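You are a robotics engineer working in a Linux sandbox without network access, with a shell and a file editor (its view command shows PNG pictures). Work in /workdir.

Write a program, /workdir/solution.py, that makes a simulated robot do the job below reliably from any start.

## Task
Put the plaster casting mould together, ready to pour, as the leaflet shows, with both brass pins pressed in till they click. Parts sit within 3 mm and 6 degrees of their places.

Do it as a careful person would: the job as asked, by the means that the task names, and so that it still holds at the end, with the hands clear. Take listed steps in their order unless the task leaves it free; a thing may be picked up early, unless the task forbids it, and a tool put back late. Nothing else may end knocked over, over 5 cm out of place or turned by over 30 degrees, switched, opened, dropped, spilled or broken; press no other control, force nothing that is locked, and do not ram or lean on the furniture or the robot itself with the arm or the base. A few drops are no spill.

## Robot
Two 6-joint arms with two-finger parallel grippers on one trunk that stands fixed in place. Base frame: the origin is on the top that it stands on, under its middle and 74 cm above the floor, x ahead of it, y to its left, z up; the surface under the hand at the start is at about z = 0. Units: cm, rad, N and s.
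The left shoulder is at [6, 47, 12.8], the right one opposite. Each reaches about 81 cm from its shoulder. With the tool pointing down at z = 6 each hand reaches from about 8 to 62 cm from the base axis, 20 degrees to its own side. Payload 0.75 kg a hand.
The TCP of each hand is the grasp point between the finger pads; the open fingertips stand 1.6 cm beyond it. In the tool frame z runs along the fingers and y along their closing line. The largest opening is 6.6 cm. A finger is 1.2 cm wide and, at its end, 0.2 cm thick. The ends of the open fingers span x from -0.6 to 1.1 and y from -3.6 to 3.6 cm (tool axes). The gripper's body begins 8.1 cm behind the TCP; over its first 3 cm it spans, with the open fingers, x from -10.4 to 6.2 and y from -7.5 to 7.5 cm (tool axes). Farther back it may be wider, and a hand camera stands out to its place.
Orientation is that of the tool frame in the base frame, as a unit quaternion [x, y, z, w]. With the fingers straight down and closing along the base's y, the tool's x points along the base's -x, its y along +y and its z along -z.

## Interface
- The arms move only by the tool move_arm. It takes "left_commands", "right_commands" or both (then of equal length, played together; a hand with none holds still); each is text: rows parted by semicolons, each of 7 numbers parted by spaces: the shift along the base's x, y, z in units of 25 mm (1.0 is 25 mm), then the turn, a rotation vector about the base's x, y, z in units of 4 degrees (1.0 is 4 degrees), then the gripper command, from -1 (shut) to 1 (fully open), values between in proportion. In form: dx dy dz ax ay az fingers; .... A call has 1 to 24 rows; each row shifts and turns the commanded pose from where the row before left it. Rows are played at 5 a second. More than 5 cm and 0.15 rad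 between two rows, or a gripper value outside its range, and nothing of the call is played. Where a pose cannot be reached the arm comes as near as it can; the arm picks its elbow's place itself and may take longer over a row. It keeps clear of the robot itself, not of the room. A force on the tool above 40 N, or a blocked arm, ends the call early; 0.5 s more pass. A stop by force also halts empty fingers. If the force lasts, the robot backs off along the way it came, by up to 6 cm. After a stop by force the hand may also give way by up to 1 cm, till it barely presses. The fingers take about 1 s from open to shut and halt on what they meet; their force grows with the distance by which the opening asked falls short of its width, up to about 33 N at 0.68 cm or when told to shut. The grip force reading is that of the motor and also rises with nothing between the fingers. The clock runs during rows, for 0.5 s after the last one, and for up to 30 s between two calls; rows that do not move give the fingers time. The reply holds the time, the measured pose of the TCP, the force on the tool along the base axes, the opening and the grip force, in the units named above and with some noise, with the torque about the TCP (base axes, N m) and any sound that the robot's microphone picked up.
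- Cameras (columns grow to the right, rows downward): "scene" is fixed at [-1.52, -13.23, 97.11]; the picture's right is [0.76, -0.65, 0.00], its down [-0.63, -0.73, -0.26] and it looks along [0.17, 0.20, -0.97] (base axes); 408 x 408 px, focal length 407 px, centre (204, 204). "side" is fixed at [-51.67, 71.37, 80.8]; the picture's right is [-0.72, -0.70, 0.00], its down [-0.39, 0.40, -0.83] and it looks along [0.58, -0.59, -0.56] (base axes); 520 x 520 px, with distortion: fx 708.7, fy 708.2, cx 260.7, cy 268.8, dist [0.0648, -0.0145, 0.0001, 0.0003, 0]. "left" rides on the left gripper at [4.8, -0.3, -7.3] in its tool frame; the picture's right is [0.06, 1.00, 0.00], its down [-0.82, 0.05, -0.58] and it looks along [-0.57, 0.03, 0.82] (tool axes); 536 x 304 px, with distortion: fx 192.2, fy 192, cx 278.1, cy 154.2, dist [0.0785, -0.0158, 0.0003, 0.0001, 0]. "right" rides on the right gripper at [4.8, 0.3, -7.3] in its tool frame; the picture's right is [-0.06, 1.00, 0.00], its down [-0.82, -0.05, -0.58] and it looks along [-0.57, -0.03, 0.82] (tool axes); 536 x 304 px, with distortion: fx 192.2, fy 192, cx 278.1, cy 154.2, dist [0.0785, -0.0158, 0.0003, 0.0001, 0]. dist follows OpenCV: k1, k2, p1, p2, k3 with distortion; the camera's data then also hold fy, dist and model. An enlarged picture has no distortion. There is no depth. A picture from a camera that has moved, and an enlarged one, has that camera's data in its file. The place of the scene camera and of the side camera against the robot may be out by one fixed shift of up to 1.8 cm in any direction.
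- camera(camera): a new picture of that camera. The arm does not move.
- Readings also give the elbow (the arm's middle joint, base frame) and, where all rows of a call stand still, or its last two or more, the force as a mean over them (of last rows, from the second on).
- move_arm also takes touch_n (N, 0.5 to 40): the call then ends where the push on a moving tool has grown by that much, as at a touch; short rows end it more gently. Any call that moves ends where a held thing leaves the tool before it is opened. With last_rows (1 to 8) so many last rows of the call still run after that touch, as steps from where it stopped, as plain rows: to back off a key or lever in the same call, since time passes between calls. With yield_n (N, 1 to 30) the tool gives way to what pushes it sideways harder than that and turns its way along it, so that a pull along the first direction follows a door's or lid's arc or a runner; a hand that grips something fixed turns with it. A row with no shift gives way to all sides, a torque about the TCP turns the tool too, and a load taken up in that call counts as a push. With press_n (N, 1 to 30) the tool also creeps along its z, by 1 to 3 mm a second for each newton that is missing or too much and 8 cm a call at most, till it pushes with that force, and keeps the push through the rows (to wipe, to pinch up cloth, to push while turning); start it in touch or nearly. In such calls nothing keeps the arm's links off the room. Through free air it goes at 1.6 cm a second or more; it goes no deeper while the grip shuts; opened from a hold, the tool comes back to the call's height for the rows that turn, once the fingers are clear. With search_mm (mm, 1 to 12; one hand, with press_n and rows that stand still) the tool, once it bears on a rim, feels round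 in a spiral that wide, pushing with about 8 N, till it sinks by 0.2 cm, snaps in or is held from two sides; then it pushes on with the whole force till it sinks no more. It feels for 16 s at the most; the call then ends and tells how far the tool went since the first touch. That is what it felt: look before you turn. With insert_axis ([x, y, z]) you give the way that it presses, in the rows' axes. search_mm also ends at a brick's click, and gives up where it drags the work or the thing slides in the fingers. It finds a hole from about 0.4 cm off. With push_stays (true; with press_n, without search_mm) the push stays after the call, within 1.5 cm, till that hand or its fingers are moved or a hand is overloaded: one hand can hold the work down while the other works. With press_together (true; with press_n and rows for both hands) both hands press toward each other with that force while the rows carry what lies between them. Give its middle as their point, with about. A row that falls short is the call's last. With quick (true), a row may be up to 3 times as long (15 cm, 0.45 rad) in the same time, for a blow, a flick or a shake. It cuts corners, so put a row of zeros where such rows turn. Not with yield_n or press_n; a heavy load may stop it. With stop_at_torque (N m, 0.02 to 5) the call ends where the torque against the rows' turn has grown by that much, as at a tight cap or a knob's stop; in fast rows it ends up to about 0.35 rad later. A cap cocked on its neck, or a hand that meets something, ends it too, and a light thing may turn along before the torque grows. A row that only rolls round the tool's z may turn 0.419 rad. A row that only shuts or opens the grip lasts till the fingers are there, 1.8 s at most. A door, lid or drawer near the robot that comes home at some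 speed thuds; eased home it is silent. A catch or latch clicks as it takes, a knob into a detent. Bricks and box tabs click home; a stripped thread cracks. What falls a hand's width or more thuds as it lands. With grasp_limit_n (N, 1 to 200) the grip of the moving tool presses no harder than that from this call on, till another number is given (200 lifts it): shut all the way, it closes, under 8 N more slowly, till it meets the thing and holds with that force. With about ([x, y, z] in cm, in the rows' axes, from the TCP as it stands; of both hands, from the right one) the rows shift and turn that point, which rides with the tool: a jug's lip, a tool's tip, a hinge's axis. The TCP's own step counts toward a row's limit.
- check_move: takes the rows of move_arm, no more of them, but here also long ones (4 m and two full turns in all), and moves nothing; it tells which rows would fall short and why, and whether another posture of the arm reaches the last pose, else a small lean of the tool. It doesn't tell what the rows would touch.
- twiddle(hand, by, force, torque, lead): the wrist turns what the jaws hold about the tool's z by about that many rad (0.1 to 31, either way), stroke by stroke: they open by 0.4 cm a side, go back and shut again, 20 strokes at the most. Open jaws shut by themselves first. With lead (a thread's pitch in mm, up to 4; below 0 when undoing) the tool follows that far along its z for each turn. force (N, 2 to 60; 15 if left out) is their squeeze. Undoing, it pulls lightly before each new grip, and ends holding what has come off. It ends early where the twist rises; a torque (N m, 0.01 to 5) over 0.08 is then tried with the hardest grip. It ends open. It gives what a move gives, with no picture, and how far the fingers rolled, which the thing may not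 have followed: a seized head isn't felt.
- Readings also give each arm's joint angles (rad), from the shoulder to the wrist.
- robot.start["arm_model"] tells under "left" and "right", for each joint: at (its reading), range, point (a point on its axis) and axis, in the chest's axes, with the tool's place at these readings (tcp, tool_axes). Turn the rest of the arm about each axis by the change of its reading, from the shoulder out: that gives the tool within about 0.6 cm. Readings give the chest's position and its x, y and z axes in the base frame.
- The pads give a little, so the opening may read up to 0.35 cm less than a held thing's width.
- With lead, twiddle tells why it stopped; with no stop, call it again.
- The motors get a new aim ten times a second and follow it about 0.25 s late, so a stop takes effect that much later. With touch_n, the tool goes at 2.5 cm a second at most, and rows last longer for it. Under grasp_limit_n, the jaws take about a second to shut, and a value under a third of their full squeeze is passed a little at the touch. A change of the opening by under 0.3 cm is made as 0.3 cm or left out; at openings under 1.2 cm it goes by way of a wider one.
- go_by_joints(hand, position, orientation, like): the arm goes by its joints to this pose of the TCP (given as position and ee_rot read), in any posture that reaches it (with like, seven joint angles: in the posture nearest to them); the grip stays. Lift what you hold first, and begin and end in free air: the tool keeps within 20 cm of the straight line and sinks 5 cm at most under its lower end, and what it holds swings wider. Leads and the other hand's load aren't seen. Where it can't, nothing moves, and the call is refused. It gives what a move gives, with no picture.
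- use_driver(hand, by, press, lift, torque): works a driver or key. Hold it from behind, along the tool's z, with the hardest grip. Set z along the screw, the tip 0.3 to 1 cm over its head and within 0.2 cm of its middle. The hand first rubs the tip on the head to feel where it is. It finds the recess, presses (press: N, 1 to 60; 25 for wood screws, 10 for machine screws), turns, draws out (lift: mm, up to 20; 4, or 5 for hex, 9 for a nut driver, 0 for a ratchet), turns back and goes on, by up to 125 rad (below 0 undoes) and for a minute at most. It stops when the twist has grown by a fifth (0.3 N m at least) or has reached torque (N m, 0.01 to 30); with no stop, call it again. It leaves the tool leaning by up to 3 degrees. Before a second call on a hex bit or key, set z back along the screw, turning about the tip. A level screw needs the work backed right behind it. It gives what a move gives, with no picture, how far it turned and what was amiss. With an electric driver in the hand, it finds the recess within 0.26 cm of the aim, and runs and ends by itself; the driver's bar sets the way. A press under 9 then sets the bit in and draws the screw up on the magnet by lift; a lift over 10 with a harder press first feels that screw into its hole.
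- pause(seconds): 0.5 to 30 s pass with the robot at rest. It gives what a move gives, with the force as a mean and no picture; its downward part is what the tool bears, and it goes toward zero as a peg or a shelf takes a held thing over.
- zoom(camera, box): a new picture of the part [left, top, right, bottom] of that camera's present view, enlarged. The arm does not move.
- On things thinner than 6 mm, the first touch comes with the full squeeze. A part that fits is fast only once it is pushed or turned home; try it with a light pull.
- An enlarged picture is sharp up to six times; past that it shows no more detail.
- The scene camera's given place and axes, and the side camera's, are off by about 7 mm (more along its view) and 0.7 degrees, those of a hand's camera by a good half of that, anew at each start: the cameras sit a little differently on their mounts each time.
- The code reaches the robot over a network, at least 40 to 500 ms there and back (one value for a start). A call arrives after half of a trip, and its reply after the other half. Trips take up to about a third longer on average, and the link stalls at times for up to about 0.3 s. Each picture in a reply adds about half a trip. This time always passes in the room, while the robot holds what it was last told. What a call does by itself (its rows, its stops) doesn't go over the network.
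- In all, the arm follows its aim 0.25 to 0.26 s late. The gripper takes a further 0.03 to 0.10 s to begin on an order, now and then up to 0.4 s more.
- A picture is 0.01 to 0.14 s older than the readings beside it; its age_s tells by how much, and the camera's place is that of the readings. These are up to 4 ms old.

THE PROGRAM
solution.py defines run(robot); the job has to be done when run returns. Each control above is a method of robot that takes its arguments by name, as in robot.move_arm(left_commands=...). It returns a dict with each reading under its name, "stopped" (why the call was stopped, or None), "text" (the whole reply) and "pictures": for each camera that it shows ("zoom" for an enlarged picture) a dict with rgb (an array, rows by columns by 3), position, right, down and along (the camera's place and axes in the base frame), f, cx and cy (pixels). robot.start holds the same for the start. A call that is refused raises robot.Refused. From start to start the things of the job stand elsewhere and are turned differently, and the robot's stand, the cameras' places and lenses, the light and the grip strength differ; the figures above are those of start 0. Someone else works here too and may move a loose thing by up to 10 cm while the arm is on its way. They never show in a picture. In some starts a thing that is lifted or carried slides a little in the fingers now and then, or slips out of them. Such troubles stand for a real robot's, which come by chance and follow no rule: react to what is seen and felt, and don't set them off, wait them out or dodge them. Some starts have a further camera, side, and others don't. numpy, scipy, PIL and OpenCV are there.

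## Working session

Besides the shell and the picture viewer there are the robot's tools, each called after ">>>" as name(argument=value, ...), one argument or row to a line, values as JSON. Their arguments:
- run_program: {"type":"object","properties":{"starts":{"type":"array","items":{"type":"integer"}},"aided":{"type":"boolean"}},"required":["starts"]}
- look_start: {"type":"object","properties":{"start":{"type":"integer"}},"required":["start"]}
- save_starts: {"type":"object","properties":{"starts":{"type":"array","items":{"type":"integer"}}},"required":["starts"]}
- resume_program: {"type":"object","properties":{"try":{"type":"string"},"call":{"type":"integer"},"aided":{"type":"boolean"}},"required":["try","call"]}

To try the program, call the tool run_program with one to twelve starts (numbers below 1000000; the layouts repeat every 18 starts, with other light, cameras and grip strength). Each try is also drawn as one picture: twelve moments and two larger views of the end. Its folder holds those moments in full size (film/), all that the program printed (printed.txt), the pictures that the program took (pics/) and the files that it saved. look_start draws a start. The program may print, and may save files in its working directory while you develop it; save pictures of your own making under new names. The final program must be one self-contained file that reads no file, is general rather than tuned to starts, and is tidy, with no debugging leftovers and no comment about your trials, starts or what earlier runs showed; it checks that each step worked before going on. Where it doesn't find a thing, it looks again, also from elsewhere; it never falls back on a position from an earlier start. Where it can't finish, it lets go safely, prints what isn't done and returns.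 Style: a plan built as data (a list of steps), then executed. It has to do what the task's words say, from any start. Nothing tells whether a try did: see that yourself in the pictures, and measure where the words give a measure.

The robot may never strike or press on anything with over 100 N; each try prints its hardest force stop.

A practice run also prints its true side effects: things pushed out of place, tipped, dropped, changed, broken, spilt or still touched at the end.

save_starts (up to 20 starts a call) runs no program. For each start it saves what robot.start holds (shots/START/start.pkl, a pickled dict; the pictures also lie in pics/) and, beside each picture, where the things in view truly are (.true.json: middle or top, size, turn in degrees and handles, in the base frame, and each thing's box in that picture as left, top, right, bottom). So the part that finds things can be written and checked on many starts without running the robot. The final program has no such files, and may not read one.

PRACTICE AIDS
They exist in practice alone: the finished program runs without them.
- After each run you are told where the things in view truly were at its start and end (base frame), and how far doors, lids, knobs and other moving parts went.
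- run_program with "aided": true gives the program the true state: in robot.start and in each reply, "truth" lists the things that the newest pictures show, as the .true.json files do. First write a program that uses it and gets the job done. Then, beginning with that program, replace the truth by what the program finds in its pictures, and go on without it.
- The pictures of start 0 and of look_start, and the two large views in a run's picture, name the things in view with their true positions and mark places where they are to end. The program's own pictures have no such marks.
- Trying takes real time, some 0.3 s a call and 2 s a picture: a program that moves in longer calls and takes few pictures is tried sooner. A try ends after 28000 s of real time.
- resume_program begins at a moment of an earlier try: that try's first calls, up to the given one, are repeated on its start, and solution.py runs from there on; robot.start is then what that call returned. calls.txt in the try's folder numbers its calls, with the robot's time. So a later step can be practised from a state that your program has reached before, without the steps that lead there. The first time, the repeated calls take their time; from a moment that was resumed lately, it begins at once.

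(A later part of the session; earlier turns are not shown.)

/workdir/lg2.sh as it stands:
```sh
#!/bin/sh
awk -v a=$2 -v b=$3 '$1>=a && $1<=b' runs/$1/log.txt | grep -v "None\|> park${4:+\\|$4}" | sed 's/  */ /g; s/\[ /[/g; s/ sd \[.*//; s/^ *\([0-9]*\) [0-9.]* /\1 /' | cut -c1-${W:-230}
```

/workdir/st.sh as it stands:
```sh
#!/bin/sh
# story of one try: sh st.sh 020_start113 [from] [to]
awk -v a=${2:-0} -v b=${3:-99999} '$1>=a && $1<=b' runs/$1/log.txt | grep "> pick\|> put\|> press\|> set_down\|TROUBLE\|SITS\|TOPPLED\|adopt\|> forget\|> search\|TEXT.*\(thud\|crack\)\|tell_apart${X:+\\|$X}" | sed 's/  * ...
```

>>> run_program(
  starts=[203,204,210,212,213,214,215,216,217,218,219,220],
  aided=true,
)

```text
start 203: the program ran to its end; ended at 1061 s after 664 calls; force stops 0; side effects: none; picture: runs/024_start203/film.png
truly, at the start (base frame, cm): mould foot middle [16.6, -12.5, 2.6], turned 1.0 degrees; mould half middle [15.0, -24.8, 6.3], turned -90.0 degrees; seam clamp middle [22.0, 14.7, 3.2], turned 43.0 degrees; mould half middle [18.5, 26.8, 6.3], turned 120.0 degrees; seam clamp middle [9.4, 14.0, 3.2], turned 31.0 degrees; plaster collar middle [28.3, -26.9, 2.8], turned 145.0 degrees; slip funnel middle [31.9, -15.2, 3.6], turned -112.0 degrees; locating pin middle [18.2, -0.3, 1.8], turned -161.0 degrees; locating pin middle [25.2, -3.7, 1.8], turned 163.0 degrees; mould leaflet middle [48.8, -2.5, 13.3], turned -84.0 degrees; mould ware board middle [20.0, -2.3, 1.9], turned -90.0 degrees; blue towel middle [37.7, 44.1, 1.9], its own corners [[43.4, 52.3, 0.1], [48.4, 37.6, 0.2], [38.8, 36.6, 2.9], [26.3, 48.1, 0.1]], 25% lying open; teal t-shirt middle [31.8, -51.5, 3.5], its own corners (two of the hem, then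 the upper outer ends) [[23.8, -50.9, 0.2], [31.7, -48.9, 0.1], [33.6, -61.3, 0.1], [25.8, -44.2, 0.3]], the middle of its top edge [41.1, -56.7, 0.2], 18% lying open
truly, at the end (base frame, cm): mould foot middle [16.6, -12.6, 2.6], turned 1.0 degrees; mould half middle [20.1, -12.6, 9.1], turned 2.0 degrees; seam clamp middle [16.4, -7.5, 7.8], turned 1.0 degrees; mould half middle [13.1, -12.7, 9.1], turned -178.0 degrees; seam clamp middle [16.8, -17.9, 7.8], turned 1.0 degrees; plaster collar middle [16.5, -12.7, 15.1], turned 103.0 degrees; slip funnel middle [16.5, -12.6, 17.1], turned -114.0 degrees; locating pin middle [22.0, -12.5, 4.6], turned 103.0 degrees; locating pin middle [11.2, -12.7, 4.6], turned 60.0 degrees; teal t-shirt middle [31.8, -51.5, 3.5], its own corners (two of the hem, then the upper outer ends) [[23.8, -50.9, 0.2], [31.7, -48.9, 0.1], [33.6, -61.3, 0.1], [25.8, -44.2, 0.3]], the middle of its top edge [41.1, -56.7, 0.2], 18% lying open; blue towel middle [37.7, 44.1, 1.9], its own corners [[43.4, 52.3, 0.1], [48.4, 37.6, 0.2], [38.8, 36.6, 2.9], [26.3, 48.1, 0.1]], 25% lying open
Looking afresh, since the funnel is not where it was thought to be
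The mould is together and ready to pour.
cpu 132

start 204: the program ran to its end; ended at 1687 s after 981 calls; force stops 0; side effects: none; picture: runs/024_start204/film.png
truly, at the start (base frame, cm): mould foot middle [55.5, -7.8, 2.6], turned 90.0 degrees; mould half middle [61.3, 8.2, 6.3], turned -128.0 degrees; seam clamp middle [41.6, -26.2, 3.2], turned -166.0 degrees; mould half middle [61.0, -32.7, 6.3], turned -152.0 degrees; seam clamp middle [39.9, -47.0, 0.9], turned -25.0 degrees; plaster collar middle [46.2, 10.2, 2.8], turned 0.0 degrees; slip funnel middle [39.3, -14.1, 3.6], turned 19.0 degrees; locating pin middle [35.4, -14.0, 0.6], turned 63.0 degrees; locating pin middle [43.9, 16.3, 1.8], turned 39.0 degrees; folded teal t-shirt middle [54.6, 66.8, 3.1], turned 91.0 degrees; folded teal t-shirt middle [53.7, 66.3, 1.0], turned 89.0 degrees; teal t-shirt middle [38.2, 41.5, 3.5], its own corners (two of the hem, then the upper outer ends) [[46.2, 40.9, 0.2], [38.3, 38.9, 0.1], [36.4, 51.3, 0.1], [44.2, 34.1, 0.3]], the middle of its top edge [28.9, 46.7, 0.2], 18% lying open; blue towel middle [32.3, -54.2, 1.9], its own corners [[26.6, -62.3, 0.1], [21.6, -47.6, 0.2], [31.1, -46.7, 2.8], [43.7, -58.5, 0.1]], 26% lying open; mould ware board middle [51.5, -7.8, 1.9], turned 90.0 degrees; mould leaflet middle [22.6, -2.5, 13.3], turned 91.0 degrees
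truly, at the end (base frame, cm): mould foot middle [55.4, -7.8, 2.6], turned 90.0 degrees; mould half middle [55.4, -11.4, 9.1], turned -90.0 degrees; seam clamp middle [50.4, -7.9, 7.8], turned 90.0 degrees; mould half middle [55.5, -4.4, 9.1], turned 90.0 degrees; seam clamp middle [60.6, -7.8, 7.8], turned -90.0 degrees; plaster collar middle [55.4, -7.9, 15.1], turned -43.0 degrees; slip funnel middle [55.4, -7.9, 17.1], turned 179.0 degrees; locating pin middle [55.4, -13.2, 4.6], turned 140.0 degrees; locating pin middle [55.4, -2.4, 4.6], turned 140.0 degrees; blue towel middle [32.3, -54.2, 1.9], its own corners [[26.6, -62.3, 0.1], [21.6, -47.6, 0.2], [31.1, -46.6, 2.8], [43.7, -58.6, 0.2]], 26% lying open; folded teal t-shirt middle [54.6, 66.8, 3.1], turned 91.0 degrees; teal t-shirt middle [38.2, 41.5, 3.5], its own corners (two of the hem, then the upper outer ends) [[46.2, 40.9, 0.2], [38.3, 38.9, 0.1], [36.4, 51.3, 0.1], [44.2, 34.1, 0.3]], the middle of its top edge [28.9, 46.7, 0.2], 18% lying open; folded teal t-shirt middle [53.7, 66.3, 1.0], turned 89.0 degrees
Looking afresh, since the left arm was stopped: stopped in row 6 (left hand): the held thing left the tool; the commanded pose is now the measured one
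Looking afresh, since the left arm cannot go straight there
Looking afresh, since the first pin cannot be put in as it is held
Looking afresh, since the left arm was stopped: stopped in row 9 (left hand): the held thing left the tool; the commanded pose is now the measured one
Looking afresh, since the funnel seems to have been moved
The mould is together and ready to pour.
cpu 215

start 210: the program ran to its end; ended at 1311 s after 820 calls; force stops 0; side effects: none; picture: runs/024_start210/film.png
truly, at the start (base frame, cm): mould foot middle [17.0, 2.4, 2.6], turned -13.0 degrees; mould half middle [14.4, -25.6, 6.3], turned 96.0 degrees; seam clamp middle [29.6, 19.8, 3.2], turned -125.0 degrees; mould half middle [19.4, 19.1, 6.3], turned 11.0 degrees; seam clamp middle [13.2, 34.3, 1.6], turned 122.0 degrees; plaster collar middle [27.0, -21.5, 2.8], turned -90.0 degrees; slip funnel middle [18.4, -16.5, 3.6], turned -73.0 degrees; locating pin middle [27.6, -15.0, 1.8], turned -141.0 degrees; locating pin middle [4.1, -12.4, 0.6], turned -171.0 degrees; mould leaflet middle [46.2, -12.6, 13.3], turned -92.0 degrees; mould ware board middle [19.0, -2.5, 1.9], turned -90.0 degrees; blue towel middle [37.7, 44.1, 1.9], its own corners [[43.4, 52.3, 0.1], [48.4, 37.6, 0.2], [38.8, 36.6, 2.9], [26.3, 48.1, 0.1]], 25% lying open
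truly, at the end (base frame, cm): mould foot middle [17.0, 2.5, 2.6], turned -13.0 degrees; mould half middle [13.6, 3.3, 9.1], turned 166.0 degrees; seam clamp middle [15.8, -2.6, 7.8], turned 167.0 degrees; mould half middle [20.4, 1.7, 9.1], turned -14.0 degrees; seam clamp middle [18.2, 7.5, 7.8], turned -12.0 degrees; plaster collar middle [17.0, 2.6, 15.1], turned 167.0 degrees; slip funnel middle [16.9, 2.6, 17.1], turned -84.0 degrees; locating pin middle [22.2, 1.3, 4.6], turned 33.0 degrees; locating pin middle [11.7, 3.7, 4.6], turned -12.0 degrees; teal t-shirt middle [31.8, -51.5, 3.5], its own corners (two of the hem, then the upper outer ends) [[23.8, -50.9, 0.2], [31.7, -48.9, 0.1], [33.6, -61.3, 0.1], [25.8, -44.2, 0.3]], the middle of its top edge [41.1, -56.7, 0.2], 18% lying open; blue towel middle [37.7, 44.1, 1.9], its own corners [[43.4, 52.3, 0.1], [48.4, 37.6, 0.2], [38.8, 36.6, 2.9], [26.3, 48.1, 0.1]], 25% lying open; folded teal t-shirt middle [15.5, -76.8, 3.1], turned -89.0 degrees; folded teal t-shirt middle [16.3, -76.3, 1.0], turned -91.0 degrees
Looking afresh, since the left arm was stopped: it fell short
The mould is together and ready to pour.
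cpu 160

start 212: the program ran to its end; ended at 532 s after 317 calls; force stops 0; side effects: none; picture: runs/024_start212/film.png
truly, at the start (base frame, cm): mould foot middle [55.6, -8.0, 2.6], turned 90.0 degrees; mould half middle [61.6, 14.9, 6.3], turned -37.0 degrees; seam clamp middle [43.5, -38.8, 3.2], turned -117.0 degrees; mould half middle [52.9, -26.2, 6.3], turned 82.0 degrees; seam clamp middle [41.4, -29.4, 3.2], turned 47.0 degrees; plaster collar middle [43.0, 16.5, 2.8], turned -94.0 degrees; slip funnel middle [50.8, 12.3, 3.6], turned -85.0 degrees; locating pin middle [41.2, -3.8, 1.8], turned -71.0 degrees; locating pin middle [38.9, -7.1, 1.8], turned 38.0 degrees; mould leaflet middle [25.2, -0.6, 13.3], turned 90.0 degrees; mould ware board middle [51.6, -8.0, 1.9], turned 90.0 degrees; blue towel middle [32.2, -54.1, 1.9], its own corners [[26.6, -62.3, 0.1], [21.6, -47.6, 0.2], [31.2, -46.6, 2.9], [43.7, -58.1, 0.1]], 25% lying open
truly, at the end (base frame, cm): mould foot middle [55.6, -8.0, 2.6], turned 90.0 degrees; mould half middle [61.6, 15.0, 6.3], turned -37.0 degrees; seam clamp middle [43.5, -38.8, 3.2], turned -117.0 degrees; mould half middle [52.9, -26.2, 6.3], turned 82.0 degrees; seam clamp middle [41.4, -29.4, 3.2], turned 47.0 degrees; plaster collar middle [43.0, 16.5, 2.8], turned -94.0 degrees; slip funnel middle [50.8, 12.3, 3.6], turned -85.0 degrees; locating pin middle [61.4, -37.2, 1.8], turned 179.0 degrees; locating pin middle [38.9, -7.1, 1.8], turned 39.0 degrees; blue towel middle [32.2, -54.1, 1.9], its own corners [[26.6, -62.3, 0.1], [21.6, -47.6, 0.2], [31.2, -46.6, 2.9], [43.7, -58.1, 0.1]], 25% lying open; teal t-shirt middle [38.2, 41.5, 3.5], its own corners (two of the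 hem, then the upper outer ends) [[46.2, 40.9, 0.2], [38.3, 38.9, 0.1], [36.4, 51.3, 0.1], [44.2, 34.1, 0.3]], the middle of its top edge [28.9, 46.7, 0.2], 18% lying open; folded teal t-shirt middle [54.6, 66.8, 3.1], turned 91.0 degrees; folded teal t-shirt middle [53.7, 66.3, 1.0], turned 89.0 degrees
Looking afresh, since the pin is not where it was thought to be
Looking afresh, since the pin is not where it was thought to be
Looking afresh, since the pin is not where it was thought to be
Looking afresh, since the pin is not where it was thought to be
Looking afresh, since the pin is not where it was thought to be
Looking afresh, since the pin is not where it was thought to be
Looking afresh, since the pin has gone from under the hand
Giving up: the pin is not where it was thought to be
Not done: first pin, second pin, first half, second half, first clamp, second clamp, collar, funnel
cpu 162

start 213: the program ran to its end; ended at 1838 s after 1028 calls; force stops 0; side effects: none; picture: runs/024_start213/film.png
truly, at the start (base frame, cm): mould foot middle [55.5, -8.7, 2.6], turned 87.0 degrees; mould half middle [57.6, 16.6, 6.3], turned 34.0 degrees; seam clamp middle [49.8, -26.8, 3.2], turned -97.0 degrees; mould half middle [60.2, -41.0, 6.3], turned -90.0 degrees; seam clamp middle [54.7, -31.2, 3.2], turned 58.0 degrees; plaster collar middle [62.0, 4.3, 2.8], turned -127.0 degrees; slip funnel middle [44.8, 7.0, 3.6], turned -162.0 degrees; locating pin middle [51.2, 1.6, 1.8], turned -35.0 degrees; locating pin middle [45.8, -11.5, 1.8], turned -44.0 degrees; mould leaflet middle [21.8, -11.6, 13.3], turned 99.0 degrees; mould ware board middle [51.5, -8.5, 1.9], turned 87.0 degrees; blue towel middle [32.2, -54.1, 1.9], its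 own corners [[26.6, -62.3, 0.1], [21.6, -47.6, 0.2], [31.2, -46.6, 2.9], [43.7, -58.1, 0.1]], 25% lying open
truly, at the end (base frame, cm): mould foot middle [55.5, -8.7, 2.6], turned 87.0 degrees; mould half middle [55.3, -12.2, 9.1], turned -93.0 degrees; seam clamp middle [60.5, -9.0, 7.8], turned -93.0 degrees; mould half middle [55.7, -5.2, 9.1], turned 87.0 degrees; seam clamp middle [50.6, -8.5, 7.8], turned 87.0 degrees; plaster collar middle [55.5, -8.6, 15.1], turned -100.0 degrees; slip funnel middle [55.6, -8.6, 17.1], turned 123.0 degrees; locating pin middle [55.2, -14.1, 4.6], turned 26.0 degrees; locating pin middle [55.8, -3.3, 4.6], turned -108.0 degrees; blue towel middle [32.2, -54.1, 1.9], its own corners [[26.6, -62.3, 0.1], [21.6, -47.6, 0.2], [31.2, -46.6, 2.9], [43.7, -58.1, 0.1]], 25% lying open; teal t-shirt middle [38.2, 41.5, 3.5], its own corners (two of the hem, then the upper outer ends) [[46.2, 40.9, 0.2], [38.3, 38.9, 0.1], [36.4, 51.3, 0.1], [44.2, 34.1, 0.3]], the middle of its top edge [28.9, 46.7, 0.2], 18% lying open
Looking afresh, since the right arm was stopped: stopped in row 7 (right hand): the held thing left the tool; the commanded pose is now the measured one
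Looking afresh, since the left arm was stopped: stopped in row 7 (left hand): the held thing left the tool; the commanded pose is now the measured one
Looking afresh, since the right arm was stopped: stopped in row 7 (right hand): the held thing left the tool; the commanded pose is now the measured one
The mould is together and ready to pour.
cpu 373

start 214: the program ran to its end; ended at 976 s after 564 calls; force stops 0; side effects: none; picture: runs/024_start214/film.png
truly, at the start (base frame, cm): mould foot middle [15.0, -2.5, 2.6], turned -90.0 degrees; mould half middle [12.0, -26.8, 6.3], turned 15.0 degrees; seam clamp middle [11.5, 12.9, 3.2], turned 112.0 degrees; mould half middle [8.1, 26.1, 6.3], turned -57.0 degrees; seam clamp middle [22.9, 33.5, 2.0], turned 99.0 degrees; plaster collar middle [29.7, -22.5, 2.8], turned 138.0 degrees; slip funnel middle [14.8, -15.1, 3.6], turned -172.0 degrees; locating pin middle [20.2, -15.2, 1.8], turned 171.0 degrees; locating pin middle [21.0, -24.6, 1.8], turned 153.0 degrees; mould leaflet middle [47.7, -5.8, 13.3], turned -93.0 degrees; mould ware board middle [19.0, -2.5, 1.9], turned -90.0 degrees; blue towel middle [37.7, 44.1, 1.9], its own corners [[43.4, 52.3, 0.1], [48.4, 37.6, 0.2], [38.8, 36.6, 2.9], [26.3, 48.1, 0.1]], 25% lying open; teal t-shirt middle [31.8, -51.5, 3.5], its own corners (two of the hem, then the upper outer ends) [[23.8, -50.9, 0.2], [31.7, -48.9, 0.1], [33.6, -61.3, 0.1], [25.8, -44.2, 0.3]], the middle of its top edge [41.1, -56.7, 0.2], 18% lying open
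truly, at the end (base frame, cm): mould foot middle [15.0, -2.5, 2.6], turned -90.0 degrees; mould half middle [15.0, 1.1, 9.1], turned 89.0 degrees; seam clamp middle [9.9, -2.4, 7.8], turned 89.0 degrees; mould half middle [15.0, -5.9, 9.1], turned -91.0 degrees; seam clamp middle [20.1, -2.6, 7.8], turned -90.0 degrees; plaster collar middle [15.0, -2.4, 15.1], turned 24.0 degrees; slip funnel middle [15.1, -2.4, 17.1], turned -124.0 degrees; locating pin middle [15.0, -7.8, 4.6], turned -58.0 degrees; locating pin middle [15.0, 3.0, 4.6], turned -26.0 degrees; teal t-shirt middle [31.8, -51.5, 3.5], its own corners (two of the hem, then the upper outer ends) [[23.8, -50.9, 0.2], [31.7, -48.9, 0.1], [33.6, -61.3, 0.1], [25.8, -44.2, 0.3]], the middle of its top edge [41.1, -56.7, 0.2], 18% lying open; blue towel middle [37.7, 44.1, 1.9], its own corners [[43.4, 52.3, 0.1], [48.4, 37.6, 0.2], [38.8, 36.6, 2.9], [26.3, 48.1, 0.1]], 25% lying open; folded teal t-shirt middle [15.5, -76.8, 3.1], turned -89.0 degrees; folded teal t-shirt middle [16.3, -76.3, 1.0], turned -91.0 degrees
The mould is together and ready to pour.
cpu 121

start 215: the program ran to its end; ended at 1242 s after 627 calls; force stops 0; side effects: none; picture: runs/024_start215/film.png
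truly, at the start (base frame, cm): mould foot middle [15.0, -2.5, 2.6], turned -90.0 degrees; mould half middle [18.0, -25.6, 6.3], turned -82.0 degrees; seam clamp middle [27.9, 35.2, 1.6], turned 82.0 degrees; mould half middle [2.3, 23.5, 5.7], turned 126.0 degrees; seam clamp middle [20.1, 13.0, 3.2], turned -130.0 degrees; plaster collar middle [31.8, -24.6, 2.8], turned 105.0 degrees; slip funnel middle [33.0, -7.1, 2.5], turned 93.0 degrees; locating pin middle [32.5, -15.2, 1.6], turned 24.0 degrees; locating pin middle [20.5, -18.8, 1.8], turned -176.0 degrees; mould leaflet middle [49.4, 2.9, 13.3], turned -91.0 degrees; mould ware board middle [19.0, -2.5, 1.9], turned -90.0 degrees; blue towel middle [37.7, 44.1, 1.9], its own corners [[43.4, 52.3, 0.1], [48.4, 37.6, 0.2], [38.8, 36.6, 2.9], [26.3, 48.1, 0.1]], 25% lying open
truly, at the end (base frame, cm): mould foot middle [14.9, -2.5, 2.6], turned -90.0 degrees; mould half middle [15.0, -5.9, 9.1], turned -90.0 degrees; seam clamp middle [19.9, -2.4, 7.8], turned 90.0 degrees; mould half middle [14.9, 1.1, 9.1], turned 90.0 degrees; seam clamp middle [9.9, -2.4, 7.8], turned -89.0 degrees; plaster collar middle [14.9, -2.5, 15.1], turned 1.0 degrees; slip funnel middle [14.8, -2.5, 17.1], turned -100.0 degrees; locating pin middle [14.9, 2.9, 4.6], turned -15.0 degrees; locating pin middle [14.9, -7.9, 4.6], turned -46.0 degrees; teal t-shirt middle [31.8, -51.5, 3.5], its own corners (two of the hem, then the upper outer ends) [[23.8, -50.9, 0.2], [31.7, -48.9, 0.1], [33.6, -61.3, 0.1], [25.8, -44.2, 0.3]], the middle of its top edge [41.1, -56.7, 0.2], 18% lying open; blue towel middle [37.7, 44.1, 1.9], its own corners [[43.4, 52.3, 0.1], [48.4, 37.6, 0.2], [38.8, 36.6, 2.9], [26.3, 48.1, 0.1]],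 25% lying open; folded teal t-shirt middle [15.5, -76.8, 3.1], turned -89.0 degrees; folded teal t-shirt middle [16.3, -76.3, 1.0], turned -91.0 degrees
Looking afresh, since the pin has not stayed where it was put
Looking afresh, since the pin is not where it was thought to be
Looking afresh, since the pin is not where it was thought to be
The mould is together and ready to pour.
cpu 129

start 216: the program ran to its end; ended at 860 s after 554 calls; force stops 0; side effects: none; picture: runs/024_start216/film.png
truly, at the start (base frame, cm): mould foot middle [15.0, -2.5, 2.6], turned -90.0 degrees; mould half middle [2.0, -26.5, 5.7], turned 174.0 degrees; seam clamp middle [24.5, 30.1, 3.2], turned 95.0 degrees; mould half middle [8.8, 26.5, 6.3], turned 166.0 degrees; seam clamp middle [29.7, 31.4, 3.2], turned -23.0 degrees; plaster collar middle [31.4, -20.7, 2.8], turned 38.0 degrees; slip funnel middle [33.7, -13.1, 1.8], turned 148.0 degrees; locating pin middle [20.8, -15.6, 1.8], turned 113.0 degrees; locating pin middle [25.1, -14.4, 1.8], turned -145.0 degrees; mould leaflet middle [49.2, 3.8, 13.3], turned -85.0 degrees; mould ware board middle [19.0, -2.5, 1.9], turned -90.0 degrees; blue towel middle [37.7, 44.1, 1.9], its own corners [[43.4, 52.3, 0.1], [48.4, 37.6, 0.2], [38.8, 36.6, 2.9], [26.3, 48.1, 0.1]], 25% lying open
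truly, at the end (base frame, cm): mould foot middle [15.0, -2.5, 2.6], turned -90.0 degrees; mould half middle [15.0, 1.1, 9.1], turned 89.0 degrees; seam clamp middle [9.9, -2.3, 7.8], turned -89.0 degrees; mould half middle [15.0, -5.9, 9.1], turned -91.0 degrees; seam clamp middle [20.1, -2.5, 7.8], turned 89.0 degrees; plaster collar middle [15.0, -2.4, 15.1], turned -100.0 degrees; slip funnel middle [14.9, -2.3, 17.1], turned -44.0 degrees; locating pin middle [15.0, -7.9, 4.6], turned -74.0 degrees; locating pin middle [15.0, 2.9, 4.6], turned -4.0 degrees; teal t-shirt middle [31.8, -51.5, 3.5], its own corners (two of the hem, then the upper outer ends) [[23.8, -50.9, 0.2], [31.7, -48.9, 0.1], [33.6, -61.3, 0.1], [25.8, -44.2, 0.3]], the middle of its top edge [41.1, -56.7, 0.2], 18% lying open; blue towel middle [37.7, 44.1, 1.9], its own corners [[43.4, 52.3, 0.1], [48.4, 37.6, 0.2], [38.8, 36.6, 2.9], [26.3, 48.1, 0.1]], 25% lying open; folded teal t-shirt middle [15.5, -76.8, 3.1], turned -89.0 degrees; folded teal t-shirt middle [16.3, -76.3, 1.0], turned -91.0 degrees
The mould is together and ready to pour.
cpu 105

start 217: the program ran to its end; ended at 1381 s after 806 calls; force stops 0; side effects: none; picture: runs/024_start217/film.png
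truly, at the start (base frame, cm): mould foot middle [15.0, -2.5, 2.6], turned -90.0 degrees; mould half middle [3.3, -26.1, 5.8], turned -134.0 degrees; seam clamp middle [2.9, 24.1, 1.6], turned 26.0 degrees; mould half middle [5.5, 15.9, 6.3], turned -65.0 degrees; seam clamp middle [24.2, 21.6, 3.2], turned -9.0 degrees; plaster collar middle [26.1, -18.8, 2.8], turned -171.0 degrees; slip funnel middle [29.2, -26.2, 3.6], turned -174.0 degrees; locating pin middle [24.8, 3.2, 1.8], turned -95.0 degrees; locating pin middle [31.3, -18.2, 1.8], turned 111.0 degrees; mould leaflet middle [45.2, -7.2, 13.3], turned -91.0 degrees; mould ware board middle [19.0, -2.5, 1.9], turned -90.0 degrees; teal t-shirt middle [31.8, -51.5, 3.5], its own corners (two of the hem, then the upper outer ends) [[23.8, -50.9, 0.2], [31.7, -48.9, 0.1], [33.6, -61.3, 0.1], [25.8, -44.2, 0.3]], the middle of its top edge [41.1, -56.7, 0.2], 18% lying open; blue towel middle [37.7, 44.1, 1.9], its own corners [[43.4, 52.3, 0.1], [48.4, 37.6, 0.2], [38.8, 36.6, 2.9], [26.3, 48.1, 0.1]], 25% lying open
truly, at the end (base frame, cm): mould foot middle [15.0, -2.4, 2.6], turned -90.0 degrees; mould half middle [14.9, 1.1, 9.1], turned 90.0 degrees; seam clamp middle [19.9, -2.5, 7.8], turned -89.0 degrees; mould half middle [15.0, -6.0, 9.1], turned -90.0 degrees; seam clamp middle [9.8, -2.4, 7.8], turned -90.0 degrees; plaster collar middle [14.9, -2.5, 15.1], turned 92.0 degrees; slip funnel middle [15.0, -2.6, 17.1], turned 46.0 degrees; locating pin middle [15.0, 3.0, 4.6], turned 45.0 degrees; locating pin middle [15.0, -7.8, 4.6], turned -88.0 degrees; teal t-shirt middle [31.8, -51.5, 3.5], its own corners (two of the hem, then the upper outer ends) [[23.8, -50.9, 0.2], [31.7, -48.9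, 0.1], [33.6, -61.3, 0.1], [25.8, -44.2, 0.3]], the middle of its top edge [41.1, -56.7, 0.2], 18% lying open; blue towel middle [37.7, 44.1, 1.9], its own corners [[43.4, 52.3, 0.1], [48.4, 37.6, 0.2], [38.8, 36.6, 2.9], [26.3, 48.1, 0.1]], 25% lying open; folded teal t-shirt middle [15.5, -76.8, 3.1], turned -89.0 degrees; folded teal t-shirt middle [16.3, -76.3, 1.0], turned -91.0 degrees
Looking afresh, since the right arm was stopped: stopped in row 8 (right hand): the held thing left the tool; the commanded pose is now the measured one
Looking afresh, since the collar has slid in the right hand
The mould is together and ready to pour.
cpu 158

start 218: the program ran to its end; ended at 2076 s after 1264 calls; force stops 0; side effects: none; picture: runs/024_start218/film.png
truly, at the start (base frame, cm): mould foot middle [15.0, -2.5, 2.6], turned -90.0 degrees; mould half middle [4.6, -23.0, 6.1], turned 37.0 degrees; seam clamp middle [28.9, 28.7, 3.2], turned -174.0 degrees; mould half middle [3.9, 21.7, 6.0], turned -87.0 degrees; seam clamp middle [20.2, 27.2, 3.2], turned -130.0 degrees; plaster collar middle [30.6, -25.8, 2.8], turned 13.0 degrees; slip funnel middle [18.5, -22.0, 3.6], turned 67.0 degrees; locating pin middle [28.7, -14.1, 1.8], turned 101.0 degrees; locating pin middle [26.1, -6.0, 1.8], turned -128.0 degrees; mould leaflet middle [49.3, 9.6, 13.3], turned -90.0 degrees; mould ware board middle [19.0, -2.5, 1.9], turned -90.0 degrees; blue towel middle [37.7, 44.1, 1.9], its own corners [[43.4, 52.3, 0.1], [48.4, 37.6, 0.2], [38.8, 36.6, 2.9], [26.3, 48.1, 0.1]], 25% lying open
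truly, at the end (base frame, cm): mould foot middle [14.8, -2.3, 2.6], turned -90.0 degrees; mould half middle [4.5, -22.9, 6.1], turned 36.0 degrees; seam clamp middle [28.9, 28.8, 3.2], turned -174.0 degrees; mould half middle [3.7, 21.7, 6.0], turned -86.0 degrees; seam clamp middle [20.2, 27.3, 3.2], turned -130.0 degrees; plaster collar middle [30.5, -25.7, 2.8], turned 14.0 degrees; slip funnel middle [18.5, -21.9, 3.6], turned 67.0 degrees; locating pin middle [28.6, -14.1, 1.8], turned 101.0 degrees; locating pin middle [25.9, -19.0, 1.8], turned 90.0 degrees; teal t-shirt middle [31.8, -51.5, 3.5], its own corners (two of the hem, then the upper outer ends) [[23.8, -50.9, 0.2], [31.7, -48.9, 0.1], [33.6, -61.3, 0.1], [25.8, -44.1, 0.3]], the middle of its top edge [41.1, -56.7, 0.2], 18% lying open; blue towel middle [37.7, 44.1, 1.9], its own corners [[43.4, 52.3, 0.1], [48.4, 37.6, 0.2], [38.8, 36.6, 2.9], [26.3, 48.1, 0.1]], 25% lying open; folded teal t-shirt middle [15.5, -76.8, 3.1], turned -89.0 degrees; folded teal t-shirt middle [16.4, -76.3, 1.0], turned -91.0 degrees
Looking afresh, since the pin is not where it was thought to be
Looking afresh, since the first pin does not go in
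Looking afresh, since the first pin does not go in
Looking afresh, since the first pin does not go in
Looking afresh, since the first pin does not go in
Looking afresh, since the first pin does not go in
Looking afresh, since the first pin does not go in
Giving up: the first pin does not go in
Not done: first pin, second pin, first half, second half, first clamp, second clamp, collar, funnel
cpu 195

start 219: the program ran to its end; ended at 1498 s after 760 calls; force stops 0; side effects: none; picture: runs/024_start219/film.png
truly, at the start (base frame, cm): mould foot middle [15.0, -2.5, 2.6], turned -90.0 degrees; mould half middle [10.1, -27.1, 6.3], turned -30.0 degrees; seam clamp middle [30.0, 33.5, 2.0], turned -68.0 degrees; mould half middle [14.8, 26.3, 6.3], turned 145.0 degrees; seam clamp middle [28.2, 24.8, 3.2], turned -82.0 degrees; plaster collar middle [33.5, -3.5, 2.4], turned 82.0 degrees; slip funnel middle [29.0, -26.1, 3.6], turned -161.0 degrees; locating pin middle [13.4, -12.6, 1.8], turned 161.0 degrees; locating pin middle [15.9, -16.4, 1.8], turned 175.0 degrees; mould leaflet middle [49.6, 2.7, 13.3], turned -89.0 degrees; mould ware board middle [19.0, -2.5, 1.9], turned -90.0 degrees; blue towel middle [37.7, 44.1, 1.9], its own corners [[43.4, 52.3, 0.1], [48.4, 37.6, 0.2], [38.8, 36.6, 2.9], [26.3, 48.1, 0.1]], 25% lying open; teal t-shirt middle [31.8, -51.5, 3.5], its own corners (two of the hem, then the upper outer ends) [[23.8, -50.9, 0.2], [31.7, -48.9, 0.1], [33.6, -61.3, 0.1], [25.8, -44.2, 0.3]], the middle of its top edge [41.1, -56.7, 0.2], 18% lying open
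truly, at the end (base frame, cm): mould foot middle [15.0, -2.4, 2.6], turned -90.0 degrees; mould half middle [14.9, -5.8, 9.1], turned -90.0 degrees; seam clamp middle [20.0, -2.4, 7.8], turned 90.0 degrees; mould half middle [14.9, 1.2, 9.1], turned 90.0 degrees; seam clamp middle [9.8, -2.3, 7.8], turned 90.0 degrees; plaster collar middle [15.0, -2.5, 15.1], turned -180.0 degrees; slip funnel middle [15.1, -2.5, 17.1], turned 146.0 degrees; locating pin middle [15.0, -7.8, 4.6], turned 29.0 degrees; locating pin middle [15.0, 3.0, 4.6], turned -30.0 degrees; teal t-shirt middle [31.8, -51.5, 3.5], its own corners (two of the hem, then the upper outer ends) [[23.8, -50.9, 0.2], [31.7, -48.9, 0.1], [33.6, -61.3, 0.1], [25.8, -44.2, 0.3]], the middle of its top edge [41.1, -56.7, 0.2], 18% lying open; blue towel middle [37.7, 44.1, 1.9], its own corners [[43.4, 52.3, 0.1], [48.4, 37.6, 0.2], [38.8, 36.6, 2.9], [26.3, 48.1, 0.1]], 25% lying open; folded teal t-shirt middle [15.5, -76.8, 3.1], turned -89.0 degrees; folded teal t-shirt middle [16.3, -76.3, 1.0], turned -91.0 degrees
The mould is together and ready to pour.
cpu 135

start 220: the program ran to its end; ended at 1092 s after 677 calls; force stops 0; side effects: none; picture: runs/024_start220/film.png
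truly, at the start (base frame, cm): mould foot middle [15.6, -11.3, 2.6], turned -91.0 degrees; mould half middle [14.0, -25.0, 6.3], turned -90.0 degrees; seam clamp middle [7.2, 25.9, 3.2], turned -175.0 degrees; mould half middle [17.3, 25.5, 6.3], turned 130.0 degrees; seam clamp middle [31.8, 34.2, 1.6], turned -4.0 degrees; plaster collar middle [29.7, -19.5, 2.8], turned -96.0 degrees; slip funnel middle [27.5, -11.0, 4.2], turned -90.0 degrees; locating pin middle [19.4, 3.9, 1.8], turned 138.0 degrees; locating pin middle [8.1, 0.2, 1.8], turned -167.0 degrees; mould leaflet middle [49.2, 3.3, 13.3], turned -87.0 degrees; mould ware board middle [19.0, -2.5, 1.9], turned -90.0 degrees; blue towel middle [37.7, 44.1, 1.9], its own corners [[43.4, 52.3, 0.1], [48.4, 37.6, 0.2], [38.8, 36.6, 2.9], [26.3, 48.1, 0.1]], 25% lying open
truly, at the end (base frame, cm): mould foot middle [15.6, -11.4, 2.6], turned -91.0 degrees; mould half middle [15.7, -7.8, 9.1], turned 89.0 degrees; seam clamp middle [10.6, -11.2, 7.8], turned -90.0 degrees; mould half middle [15.6, -14.8, 9.1], turned -91.0 degrees; seam clamp middle [20.6, -11.4, 7.8], turned 89.0 degrees; plaster collar middle [15.6, -11.4, 15.1], turned -103.0 degrees; slip funnel middle [15.6, -11.3, 17.1], turned -126.0 degrees; locating pin middle [15.7, -6.0, 4.6], turned 45.0 degrees; locating pin middle [15.5, -16.8, 4.6], turned 72.0 degrees; teal t-shirt middle [31.8, -51.5, 3.5], its own corners (two of the hem, then the upper outer ends) [[23.8, -50.9, 0.2], [31.7, -48.9, 0.1], [33.6, -61.3, 0.1], [25.8, -44.2, 0.3]], the middle of its top edge [41.1, -56.7, 0.2], 18% lying open; blue towel middle [37.7, 44.1, 1.9], its own corners [[43.4, 52.3, 0.1], [48.4, 37.6, 0.2], [38.8, 36.6, 2.9], [26.3, 48.1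, 0.1]], 25% lying open; folded teal t-shirt middle [15.5, -76.8, 3.1], turned -89.0 degrees; folded teal t-shirt middle [16.3, -76.3, 1.0], turned -91.0 degrees
Looking afresh, since the pin is not where it was thought to be
The mould is together and ready to pour.
cpu 126
```

```bash
cd /workdir; sh st.sh 024_start212 | head -50; sh lg2.sh 024_start212 0 110 "identify\|travel\|jaws\|tell_apart" | head -120
```

```text
15 adopt foot@[54.6 -7.5 1.9] tilt 2
15 adopt board@[52.8 -8.3 1.7] tilt 1
15 adopt funnel@[50.7 13.2 2.2] tilt 3
15 adopt half@[53.3 -25.6 6.7] tilt 0
15 adopt half@[61.6 15.8 6.5] tilt 0
15 tell_apart scene collar@[43. 17.1 2.9] [-0.01 0.01 1. ] -> [-0.01 0.01 1. ] 
15 adopt collar@[43. 17.1 2.9] tilt 1
15 tell_apart scene clamp@[43.8 -38.5 2.6] [-0. 0.01 1. ] -> [-0. 0.01 1. ] ambiguous
15 adopt clamp@[43.8 -38.5 2.6] tilt 1
15 tell_apart scene clamp@[41.5 -29. 2.4] [0.01 0.02 1. ] -> [0.01 0.02 1. ] ambiguous
15 adopt clamp@[41.5 -29. 2.4] tilt 1
15 adopt pin@[41.1 -3.2 1.3] tilt 92
15 adopt pin@[38.8 -6.4 0.9] tilt 90
43 (pin@[41.1 -3.9 1.8] cost 8.6 right lean 90 w4.0 stop P([61.3 -39.1 1.8]
63 > set_down right 4 poses
82 (pin@[61.5 -37.2 1.8] cost 1.9 right lean 47 w1.2 )
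87 > forget pin@[61.4 -37.3 1.5]
87 TROUBLE the pin is not where it was thought to be
109 > search [pin]
113 adopt pin@[61.4 -37.5 0.9] tilt 90
115 (pin@[61.4 -37.1 1.8] cost 1.8 right lean 47 w1.2 )
121 > forget pin@[61.5 -37.2 1.8]
121 TROUBLE the pin is not where it was thought to be
143 > search [pin]
147 adopt pin@[61.9 -37.3 1.4] tilt 89
149 (pin@[61.6 -37.2 1.8] cost 1.9 right lean 47 w1.2 )
155 > forget pin@[61.5 -37.2 1.8]
155 TROUBLE the pin is not where it was thought to be
177 > search [pin]
181 adopt pin@[61.9 -37.3 1.3] tilt 88
183 (pin@[61.6 -37.2 1.8] cost 1.9 right lean 47 w1.2 )
189 > forget pin@[61.5 -37.2 1.7]
189 TROUBLE the pin is not where it was thought to be
210 > search [pin]
214 adopt pin@[61.9 -37.4 1.3] tilt 89
216 (pin@[61.6 -37.2 1.8] cost 1.9 right lean 47 w1.2 )
222 > forget pin@[61.6 -37.3 1.9]
222 TROUBLE the pin is not where it was thought to be
243 > search [pin]
247 adopt pin@[61.2 -37.2 1.3] tilt 91
249 (pin@[61.5 -37.2 1.8] cost 2.1 right lean 47 w1.2 )
255 > forget pin@[61.5 -37.3 1.7]
255 TROUBLE the pin is not where it was thought to be
276 adopt pin@[76.3 27.8 1.6] tilt 91
276 (pin@[76.1 28.9 0.6] cost 10.9 left lean 90 w4.0 stop P([53.8 18. 1.8]
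281 TROUBLE the pin has gone from under the hand
293 > forget pin@[76.1 27.7 0.6]
304 > search [pin]
308 adopt pin@[61.2 -37.2 1.4] tilt 91
310 (pin@[61.5 -37.2 1.8] cost 2.1 right lean 47 w1.2 )
0 o1 fingers 0.95 w6.60 [0.4 -0.5 3.2] offsets [0. 0. 0. 0. 0. 0.]
0 o2 fingers 0.90 w6.60 [-5.2 -0.5 8.8] offsets [0. 0. 0. 0. 0. 0.]
5 > take_stock
5 > get_clear right
5 > get_clear left
5 > survey
15 o3 scene foot True q0.93 seen1.00 d0 mm [-0. 0. -0.1] deg [0. 0.1 0. ]
15 adopt foot@[54.6 -7.5 1.9] tilt 2
15 o4 scene board True q0.67 seen0.73 d0 mm [-0. 0. -0.] deg [-0. -0. 0.]
15 adopt board@[52.8 -8.3 1.7] tilt 1
15 o5 scene funnel True q0.93 seen0.92 d0 mm [-0.5 1. -2.9] deg [0.2 0.2 -0. ]
15 adopt funnel@[50.7 13.2 2.2] tilt 3
15 o6 scene half True q0.73 seen1.00 d0 mm [0.1 0.1 0.9] deg [-0. -0. 0.]
15 adopt half@[53.3 -25.6 6.7] tilt 0
15 o7 scene half True q0.58 seen1.00 d0 mm [0.2 0.3 0.7] deg [0.1 0. 0. ]
15 adopt half@[61.6 15.8 6.5] tilt 0
15 o8 scene collar True q0.80 seen1.00 d0 mm [0.4 -0.6 1.5] deg [-0. -0.1 0. ]
15 adopt collar@[43. 17.1 2.9] tilt 1
15 o9 scene clamp True q0.85 seen1.00 d0 mm [-0.2 -0.2 -0.9] deg [0. 0. 0.3]
15 adopt clamp@[43.8 -38.5 2.6] tilt 1
15 o10 scene clamp True q0.85 seen0.85 d0 mm [-0.9 -0.3 -2.1] deg [-0.5 0.5 -0.1]
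15 adopt clamp@[41.5 -29. 2.4] tilt 1
15 o11 scene pin True q0.83 seen0.87 d0 mm [1.1 -0.5 1.3] deg [-0. 0.2 0.7]
15 adopt pin@[41.1 -3.2 1.3] tilt 92
15 o12 scene pin True q0.83 seen0.44 d0 mm [0.1 0.4 -1.3] deg [-0. -0.2 0.9]
15 adopt pin@[38.8 -6.4 0.9] tilt 90
15 > calibrate left
18 o13 fingers 0.92 w6.60 [-1. 1.2 10.1] offsets [0. 0. 0. 0. 0. 0.]
18 o14 left foot True q0.92 seen1.00 d0 mm [-0.4 -7.3 -0.2] deg [-0.7 -0.3 -0. ]
22 o15 fingers 0.93 w6.60 [-0. 0. 0.1] offsets [-1. -4. -2. -3. 17. -2.]
22 o16 left foot True q0.91 seen1.00 d1 mm [-0.1 -1.1 1.5] deg [-0.3 0.2 -0.2]
22 o17 left funnel True q0.94 seen0.98 d1 mm [-0.2 -0.1 -1.1] deg [-0.5 0.1 -0.2]
22 o17 left half True q0.47 seen0.06 d0 mm [0.1 -0. 0. ] deg [0.2 0.2 0.1]
22 o18 left clamp True q0.87 seen0.31 d2 mm [0.4 0.1 -2.4] deg [0.3 -0.6 1. ]
22 o19 left pin True q0.69 seen0.57 d0 mm [0. 0.2 -0.1] deg [-0. 0. 0.3]
25 o20 fingers 0.82 w6.60 [-0. -0. -0.] offsets [1. -4. -1. -12. 16. 8.]
25 o22 left half True q0.46 seen0.74 d0 mm [-0.7 -0.2 0.4] deg [-0.1 0.1 -0.1]
25 o23 left pin True q0.87 seen0.46 d1 mm [0.4 -0.8 2.6] deg [-0.2 -0.6 -0.7]
27 o24 fingers 0.91 w6.60 [-0. 0. 0.] offsets [1. -4. -0. -13. 15. 7.]
27 o25 left foot True q0.65 seen1.00 d4 mm [-0. -2. 1.6] deg [-0.1 0.2 -0.2]
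27 o26 left half True q0.44 seen1.00 d0 mm [0. -0. -0.2] deg [0. 0. 0.]
27 o27 left pin True q0.76 seen0.43 d0 mm [-0.3 0.1 0.2] deg [-0.1 0.2 0. ]
27 o28 left pin True q0.78 seen0.87 d1 mm [0.4 -0.2 1.1] deg [0.2 -0. 0.6]
30 o29 fingers 0.91 w6.60 [0. 0. 0.1] offsets [1. 2. -6. -17. 9. 10.]
30 o30 left foot True q0.91 seen0.98 d0 mm [0.2 0.5 -0.1] deg [0. -0. 0.]
30 o30 left half True q0.44 seen0.02 d0 mm [-0.1 -0.1 0.4] deg [0.1 0.2 0. ]
30 o30 left clamp True q0.85 seen0.02 d0 mm [0.1 0.1 -0.3] deg [0. -0. 0.1]
30 o31 left pin True q0.66 seen0.16 d0 mm [0.1 -0. -0.1] deg [-0. 0. -0.1]
30 > calibrate right
34 o32 fingers 0.90 w6.60 [0.2 -1. 3.1] offsets [0. 0. 0. 0. 0. 0.]
34 o33 right foot True q0.76 seen1.00 d2 mm [-2. -3.6 -1.2] deg [-0.4 -0. -1.6]
37 o34 fingers 0.90 w6.60 [-0. -0. 0.] offsets [-6. 1. -2. 12. 2. -27.]
37 o35 right foot True q0.92 seen1.00 d1 mm [1.5 -0.6 0.6] deg [0.2 -0.4 -0.1]
37 o36 right half True q0.63 seen0.84 d0 mm [-0.1 0.4 -0.3] deg [-0.1 -0.1 -0.1]
37 o37 right pin True q0.81 seen0.89 d0 mm [-0. 0.1 0. ] deg [0. -0.1 0.3]
41 o38 fingers 0.91 w6.60 [-0. 0. -0.] offsets [-5. -1. -2. 9. 8. -22.]
41 o39 right foot True q0.86 seen1.00 d1 mm [1.1 -1.1 0.2] deg [-0.2 -0.1 -0.2]
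41 o40 right funnel True q0.76 seen1.00 d2 mm [0.8 0.3 -0.5] deg [-0.7 0.1 -0.5]
41 o41 right half True q0.63 seen0.16 d0 mm [0.1 0.1 -0.2] deg [0. -0. -0.]
41 o42 right half True q0.52 seen0.16 d0 mm [0. 0.2 -0.5] deg [0.1 -0. 0.1]
41 o43 right collar True q0.65 seen1.00 d0 mm [-0.1 -0. -0.1] deg [0.1 0. -0.3]
41 o44 right pin True q0.76 seen1.00 d0 mm [-0.1 -0. 0. ] deg [0. -0. 0.2]
41 o45 right pin True q0.76 seen0.98 d0 mm [-0.1 -0.2 -0.2] deg [-0.2 0.1 -0. ]
43 o46 fingers 0.91 w6.60 [-0. -0. 0.] offsets [-4. -3. 3. 12. 1. -23.]
43 o47 right foot True q0.93 seen0.98 d0 mm [-0. 0.2 0.3] deg [-0. -0. 0.1]
43 o48 right funnel True q0.82 seen0.97 d1 mm [-0.4 0. 0.3] deg [-0. -0.1 0.3]
43 o48 right half True q0.79 seen0.03 d0 mm [0.1 0. -0.2] deg [0. -0. -0.]
43 o48 right half True q0.62 seen0.03 d0 mm [-0. 0.1 -0.3] deg [0.1 -0. -0. ]
43 o49 right collar True q0.51 seen0.66 d0 mm [-0. -0.1 -0.3] deg [-0. 0. 0.1]
43 o50 right pin True q0.64 seen1.00 d1 mm [0.2 -0.2 -0.2] deg [0. -0. -0.]
43 o51 right pin True q0.69 seen0.85 d0 mm [0.1 0.1 -0.2] deg [-0.1 -0.1 0.1]
43 > advance first pin
43 > make_sure pin@[41.1 -3.9 1.8]
43 > make_sure pin@[38.8 -7.2 1.8]
43 > pick T(pin@[41.1 -3.9 1.8] cost 8.6 right lean 90 w4.0 stop P([61.3 -39.1 1.8] z[0. 1. 0.] x[0. 0. -1.]))
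46 o52 right pin True q0.87 seen1.00 d1 mm [0.5 0.7 -0. ] deg [0. -0.2 0.2]
46 o53 right foot True q0.83 seen0.20 d2 mm [0.6 -0.2 -0.1] deg [0. -0.3 -0.1]
46 o53 right half True q0.55 seen0.02 d1 mm [0.4 -0.5 0.3] deg [-0.1 -0.2 -0.1]
46 o54 right collar True q0.70 seen0.93 d0 mm [0.1 -0. -0.2] deg [0.1 -0. 0.1]
46 o55 right pin True q0.70 seen0.98 d1 mm [-0. 0.5 0.2] deg [0.1 0.2 -0.9]
48 settle 2 calls miss mm [0.3 0.9 0.1] 0.7deg
49 o56 right pin True q0.87 seen1.00 d0 mm [0. 0.1 -0.1] deg [0. 0. 0.1]
53 settle 4 calls miss mm [0.3 0.7 -0.2] 0.2deg
55 push 1.16 lim 7 -> 1.30 -2,-2,-8.6|-0,-1,2 -3,0,-13.3|-4,-4,4
60 push 0.25 lim 4 -> 0.02 0,0,-0.1|-4,-6,8 0,0,-0.1|-4,-4,8 0,0,-0.2|0,-1,11 0,0,-0.2|-2,-3,12 0,-0,2.4|-6,-5,-1
63 o57 right pin True q0.91 seen0.98 d1 mm [-0.6 0.3 0.3] deg [0.2 -0.4 0.6]
63 > set_down right 4 poses
69 settle 4 calls miss mm [0.6 -0.9 -1. ] 0.5deg
69 > lower_and_leave right 3.00
79 push 3.00 lim 4 -> 1.65 -1,-0,-4.0|2,0,2 -1,-0,-7.4|2,1,2 -2,-0,-10.2|2,0,2 -2,-1,-14.6|-1,-0,1 -0,-0,-16.3|1,0,4 0,-0,-16.4|2,0,7 1,-0,-16.4|-1,-0,8 1,-0,-16.5|4,1,10 1,-0,-16.5|-2,-0,9 1,-0,-16.1|6,1,2
82 > advance first pin
82 > make_sure pin@[61.5 -37.2 1.8]
82 > make_sure pin@[38.8 -7.1 1.8]
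82 > pick T(pin@[61.5 -37.2 1.8] cost 1.9 right lean 47 w1.2 )
85 o58 right pin False q0.82 seen1.00 d6 mm [-2.1 9.3 -12.4] deg [5.8 2. 0.2]
85 o58 right clamp True q0.83 seen0.13 d5 mm [-0.1 2.7 1.7] deg [0.4 0.2 0.4]
86 o59 scene pin True q0.87 seen1.00 d1 mm [-2. -1.9 -4.7] deg [-5.7 -7.3 0.1]
87 o60 side pin True q0.47 seen1.00 d2 mm [8.6 2.7 14.1] deg [4. 1.3 -0.2]
87 > forget pin@[61.4 -37.3 1.5]
87 TROUBLE the pin is not where it was thought to be
87 > take_stock
87 > get_clear right
87 > get_clear left
87 > survey
98 o61 scene foot True q0.91 seen1.00 d0 mm [0. 0.2 0.2] deg [0. 0.1 0. ]
98 o62 scene funnel True q0.90 seen1.00 d0 mm [-0. 0.1 -0.2] deg [-0.1 -0.1 -0. ]
98 o63 scene half True q0.72 seen1.00 d0 mm [0. -0. 0.1] deg [-0. -0. 0.]
98 o64 scene half True q0.59 seen1.00 d0 mm [0. 0.1 -0. ] deg [-0.1 0. -0. ]
98 o65 scene collar True q0.82 seen1.00 d0 mm [-0. 0.1 0. ] deg [0. -0. -0.]
98 o66 scene clamp True q0.82 seen1.00 d0 mm [0. -0.2 0. ] deg [-0.2 -0. -0.1]
98 o67 scene clamp True q0.83 seen1.00 d0 mm [-0.2 -0.2 0. ] deg [-0.2 0.1 -0.2]
98 o68 scene pin True q0.71 seen0.98 d0 mm [-0.2 -0.2 0. ] deg [0. 0. 0.1]
104 o69 side foot True q0.83 seen1.00 d6 mm [-5.6 5.6 -19.4] deg [-0.6 0. 0.1]
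104 o70 side funnel True q0.81 seen1.00 d1 mm [0.5 0.9 -0. ] deg [0.2 0. -0.1]
104 o71 side half True q0.70 seen1.00 d1 mm [-0.3 -0.3 0.7] deg [-0. -0. -0.1]
104 o72 side half True q0.52 seen1.00 d2 mm [0.3 0.2 -1.2] deg [-0.1 0.2 -0.1]
104 o73 side collar True q0.69 seen1.00 d0 mm [0. 0.2 -0. ] deg [0. 0. -0.1]
104 o74 side clamp True q0.83 seen1.00 d1 mm [-0.2 -0.1 0.4] deg [0.1 -0.2 -0.2]
104 o75 side clamp True q0.86 seen1.00 d0 mm [-0.2 -0.3 0.3] deg [-0.1 -0. 0. ]
104 o76 side pin True q0.57 seen0.85 d0 mm [-0. -0.1 -0.1] deg [-0. 0. 0.]
```

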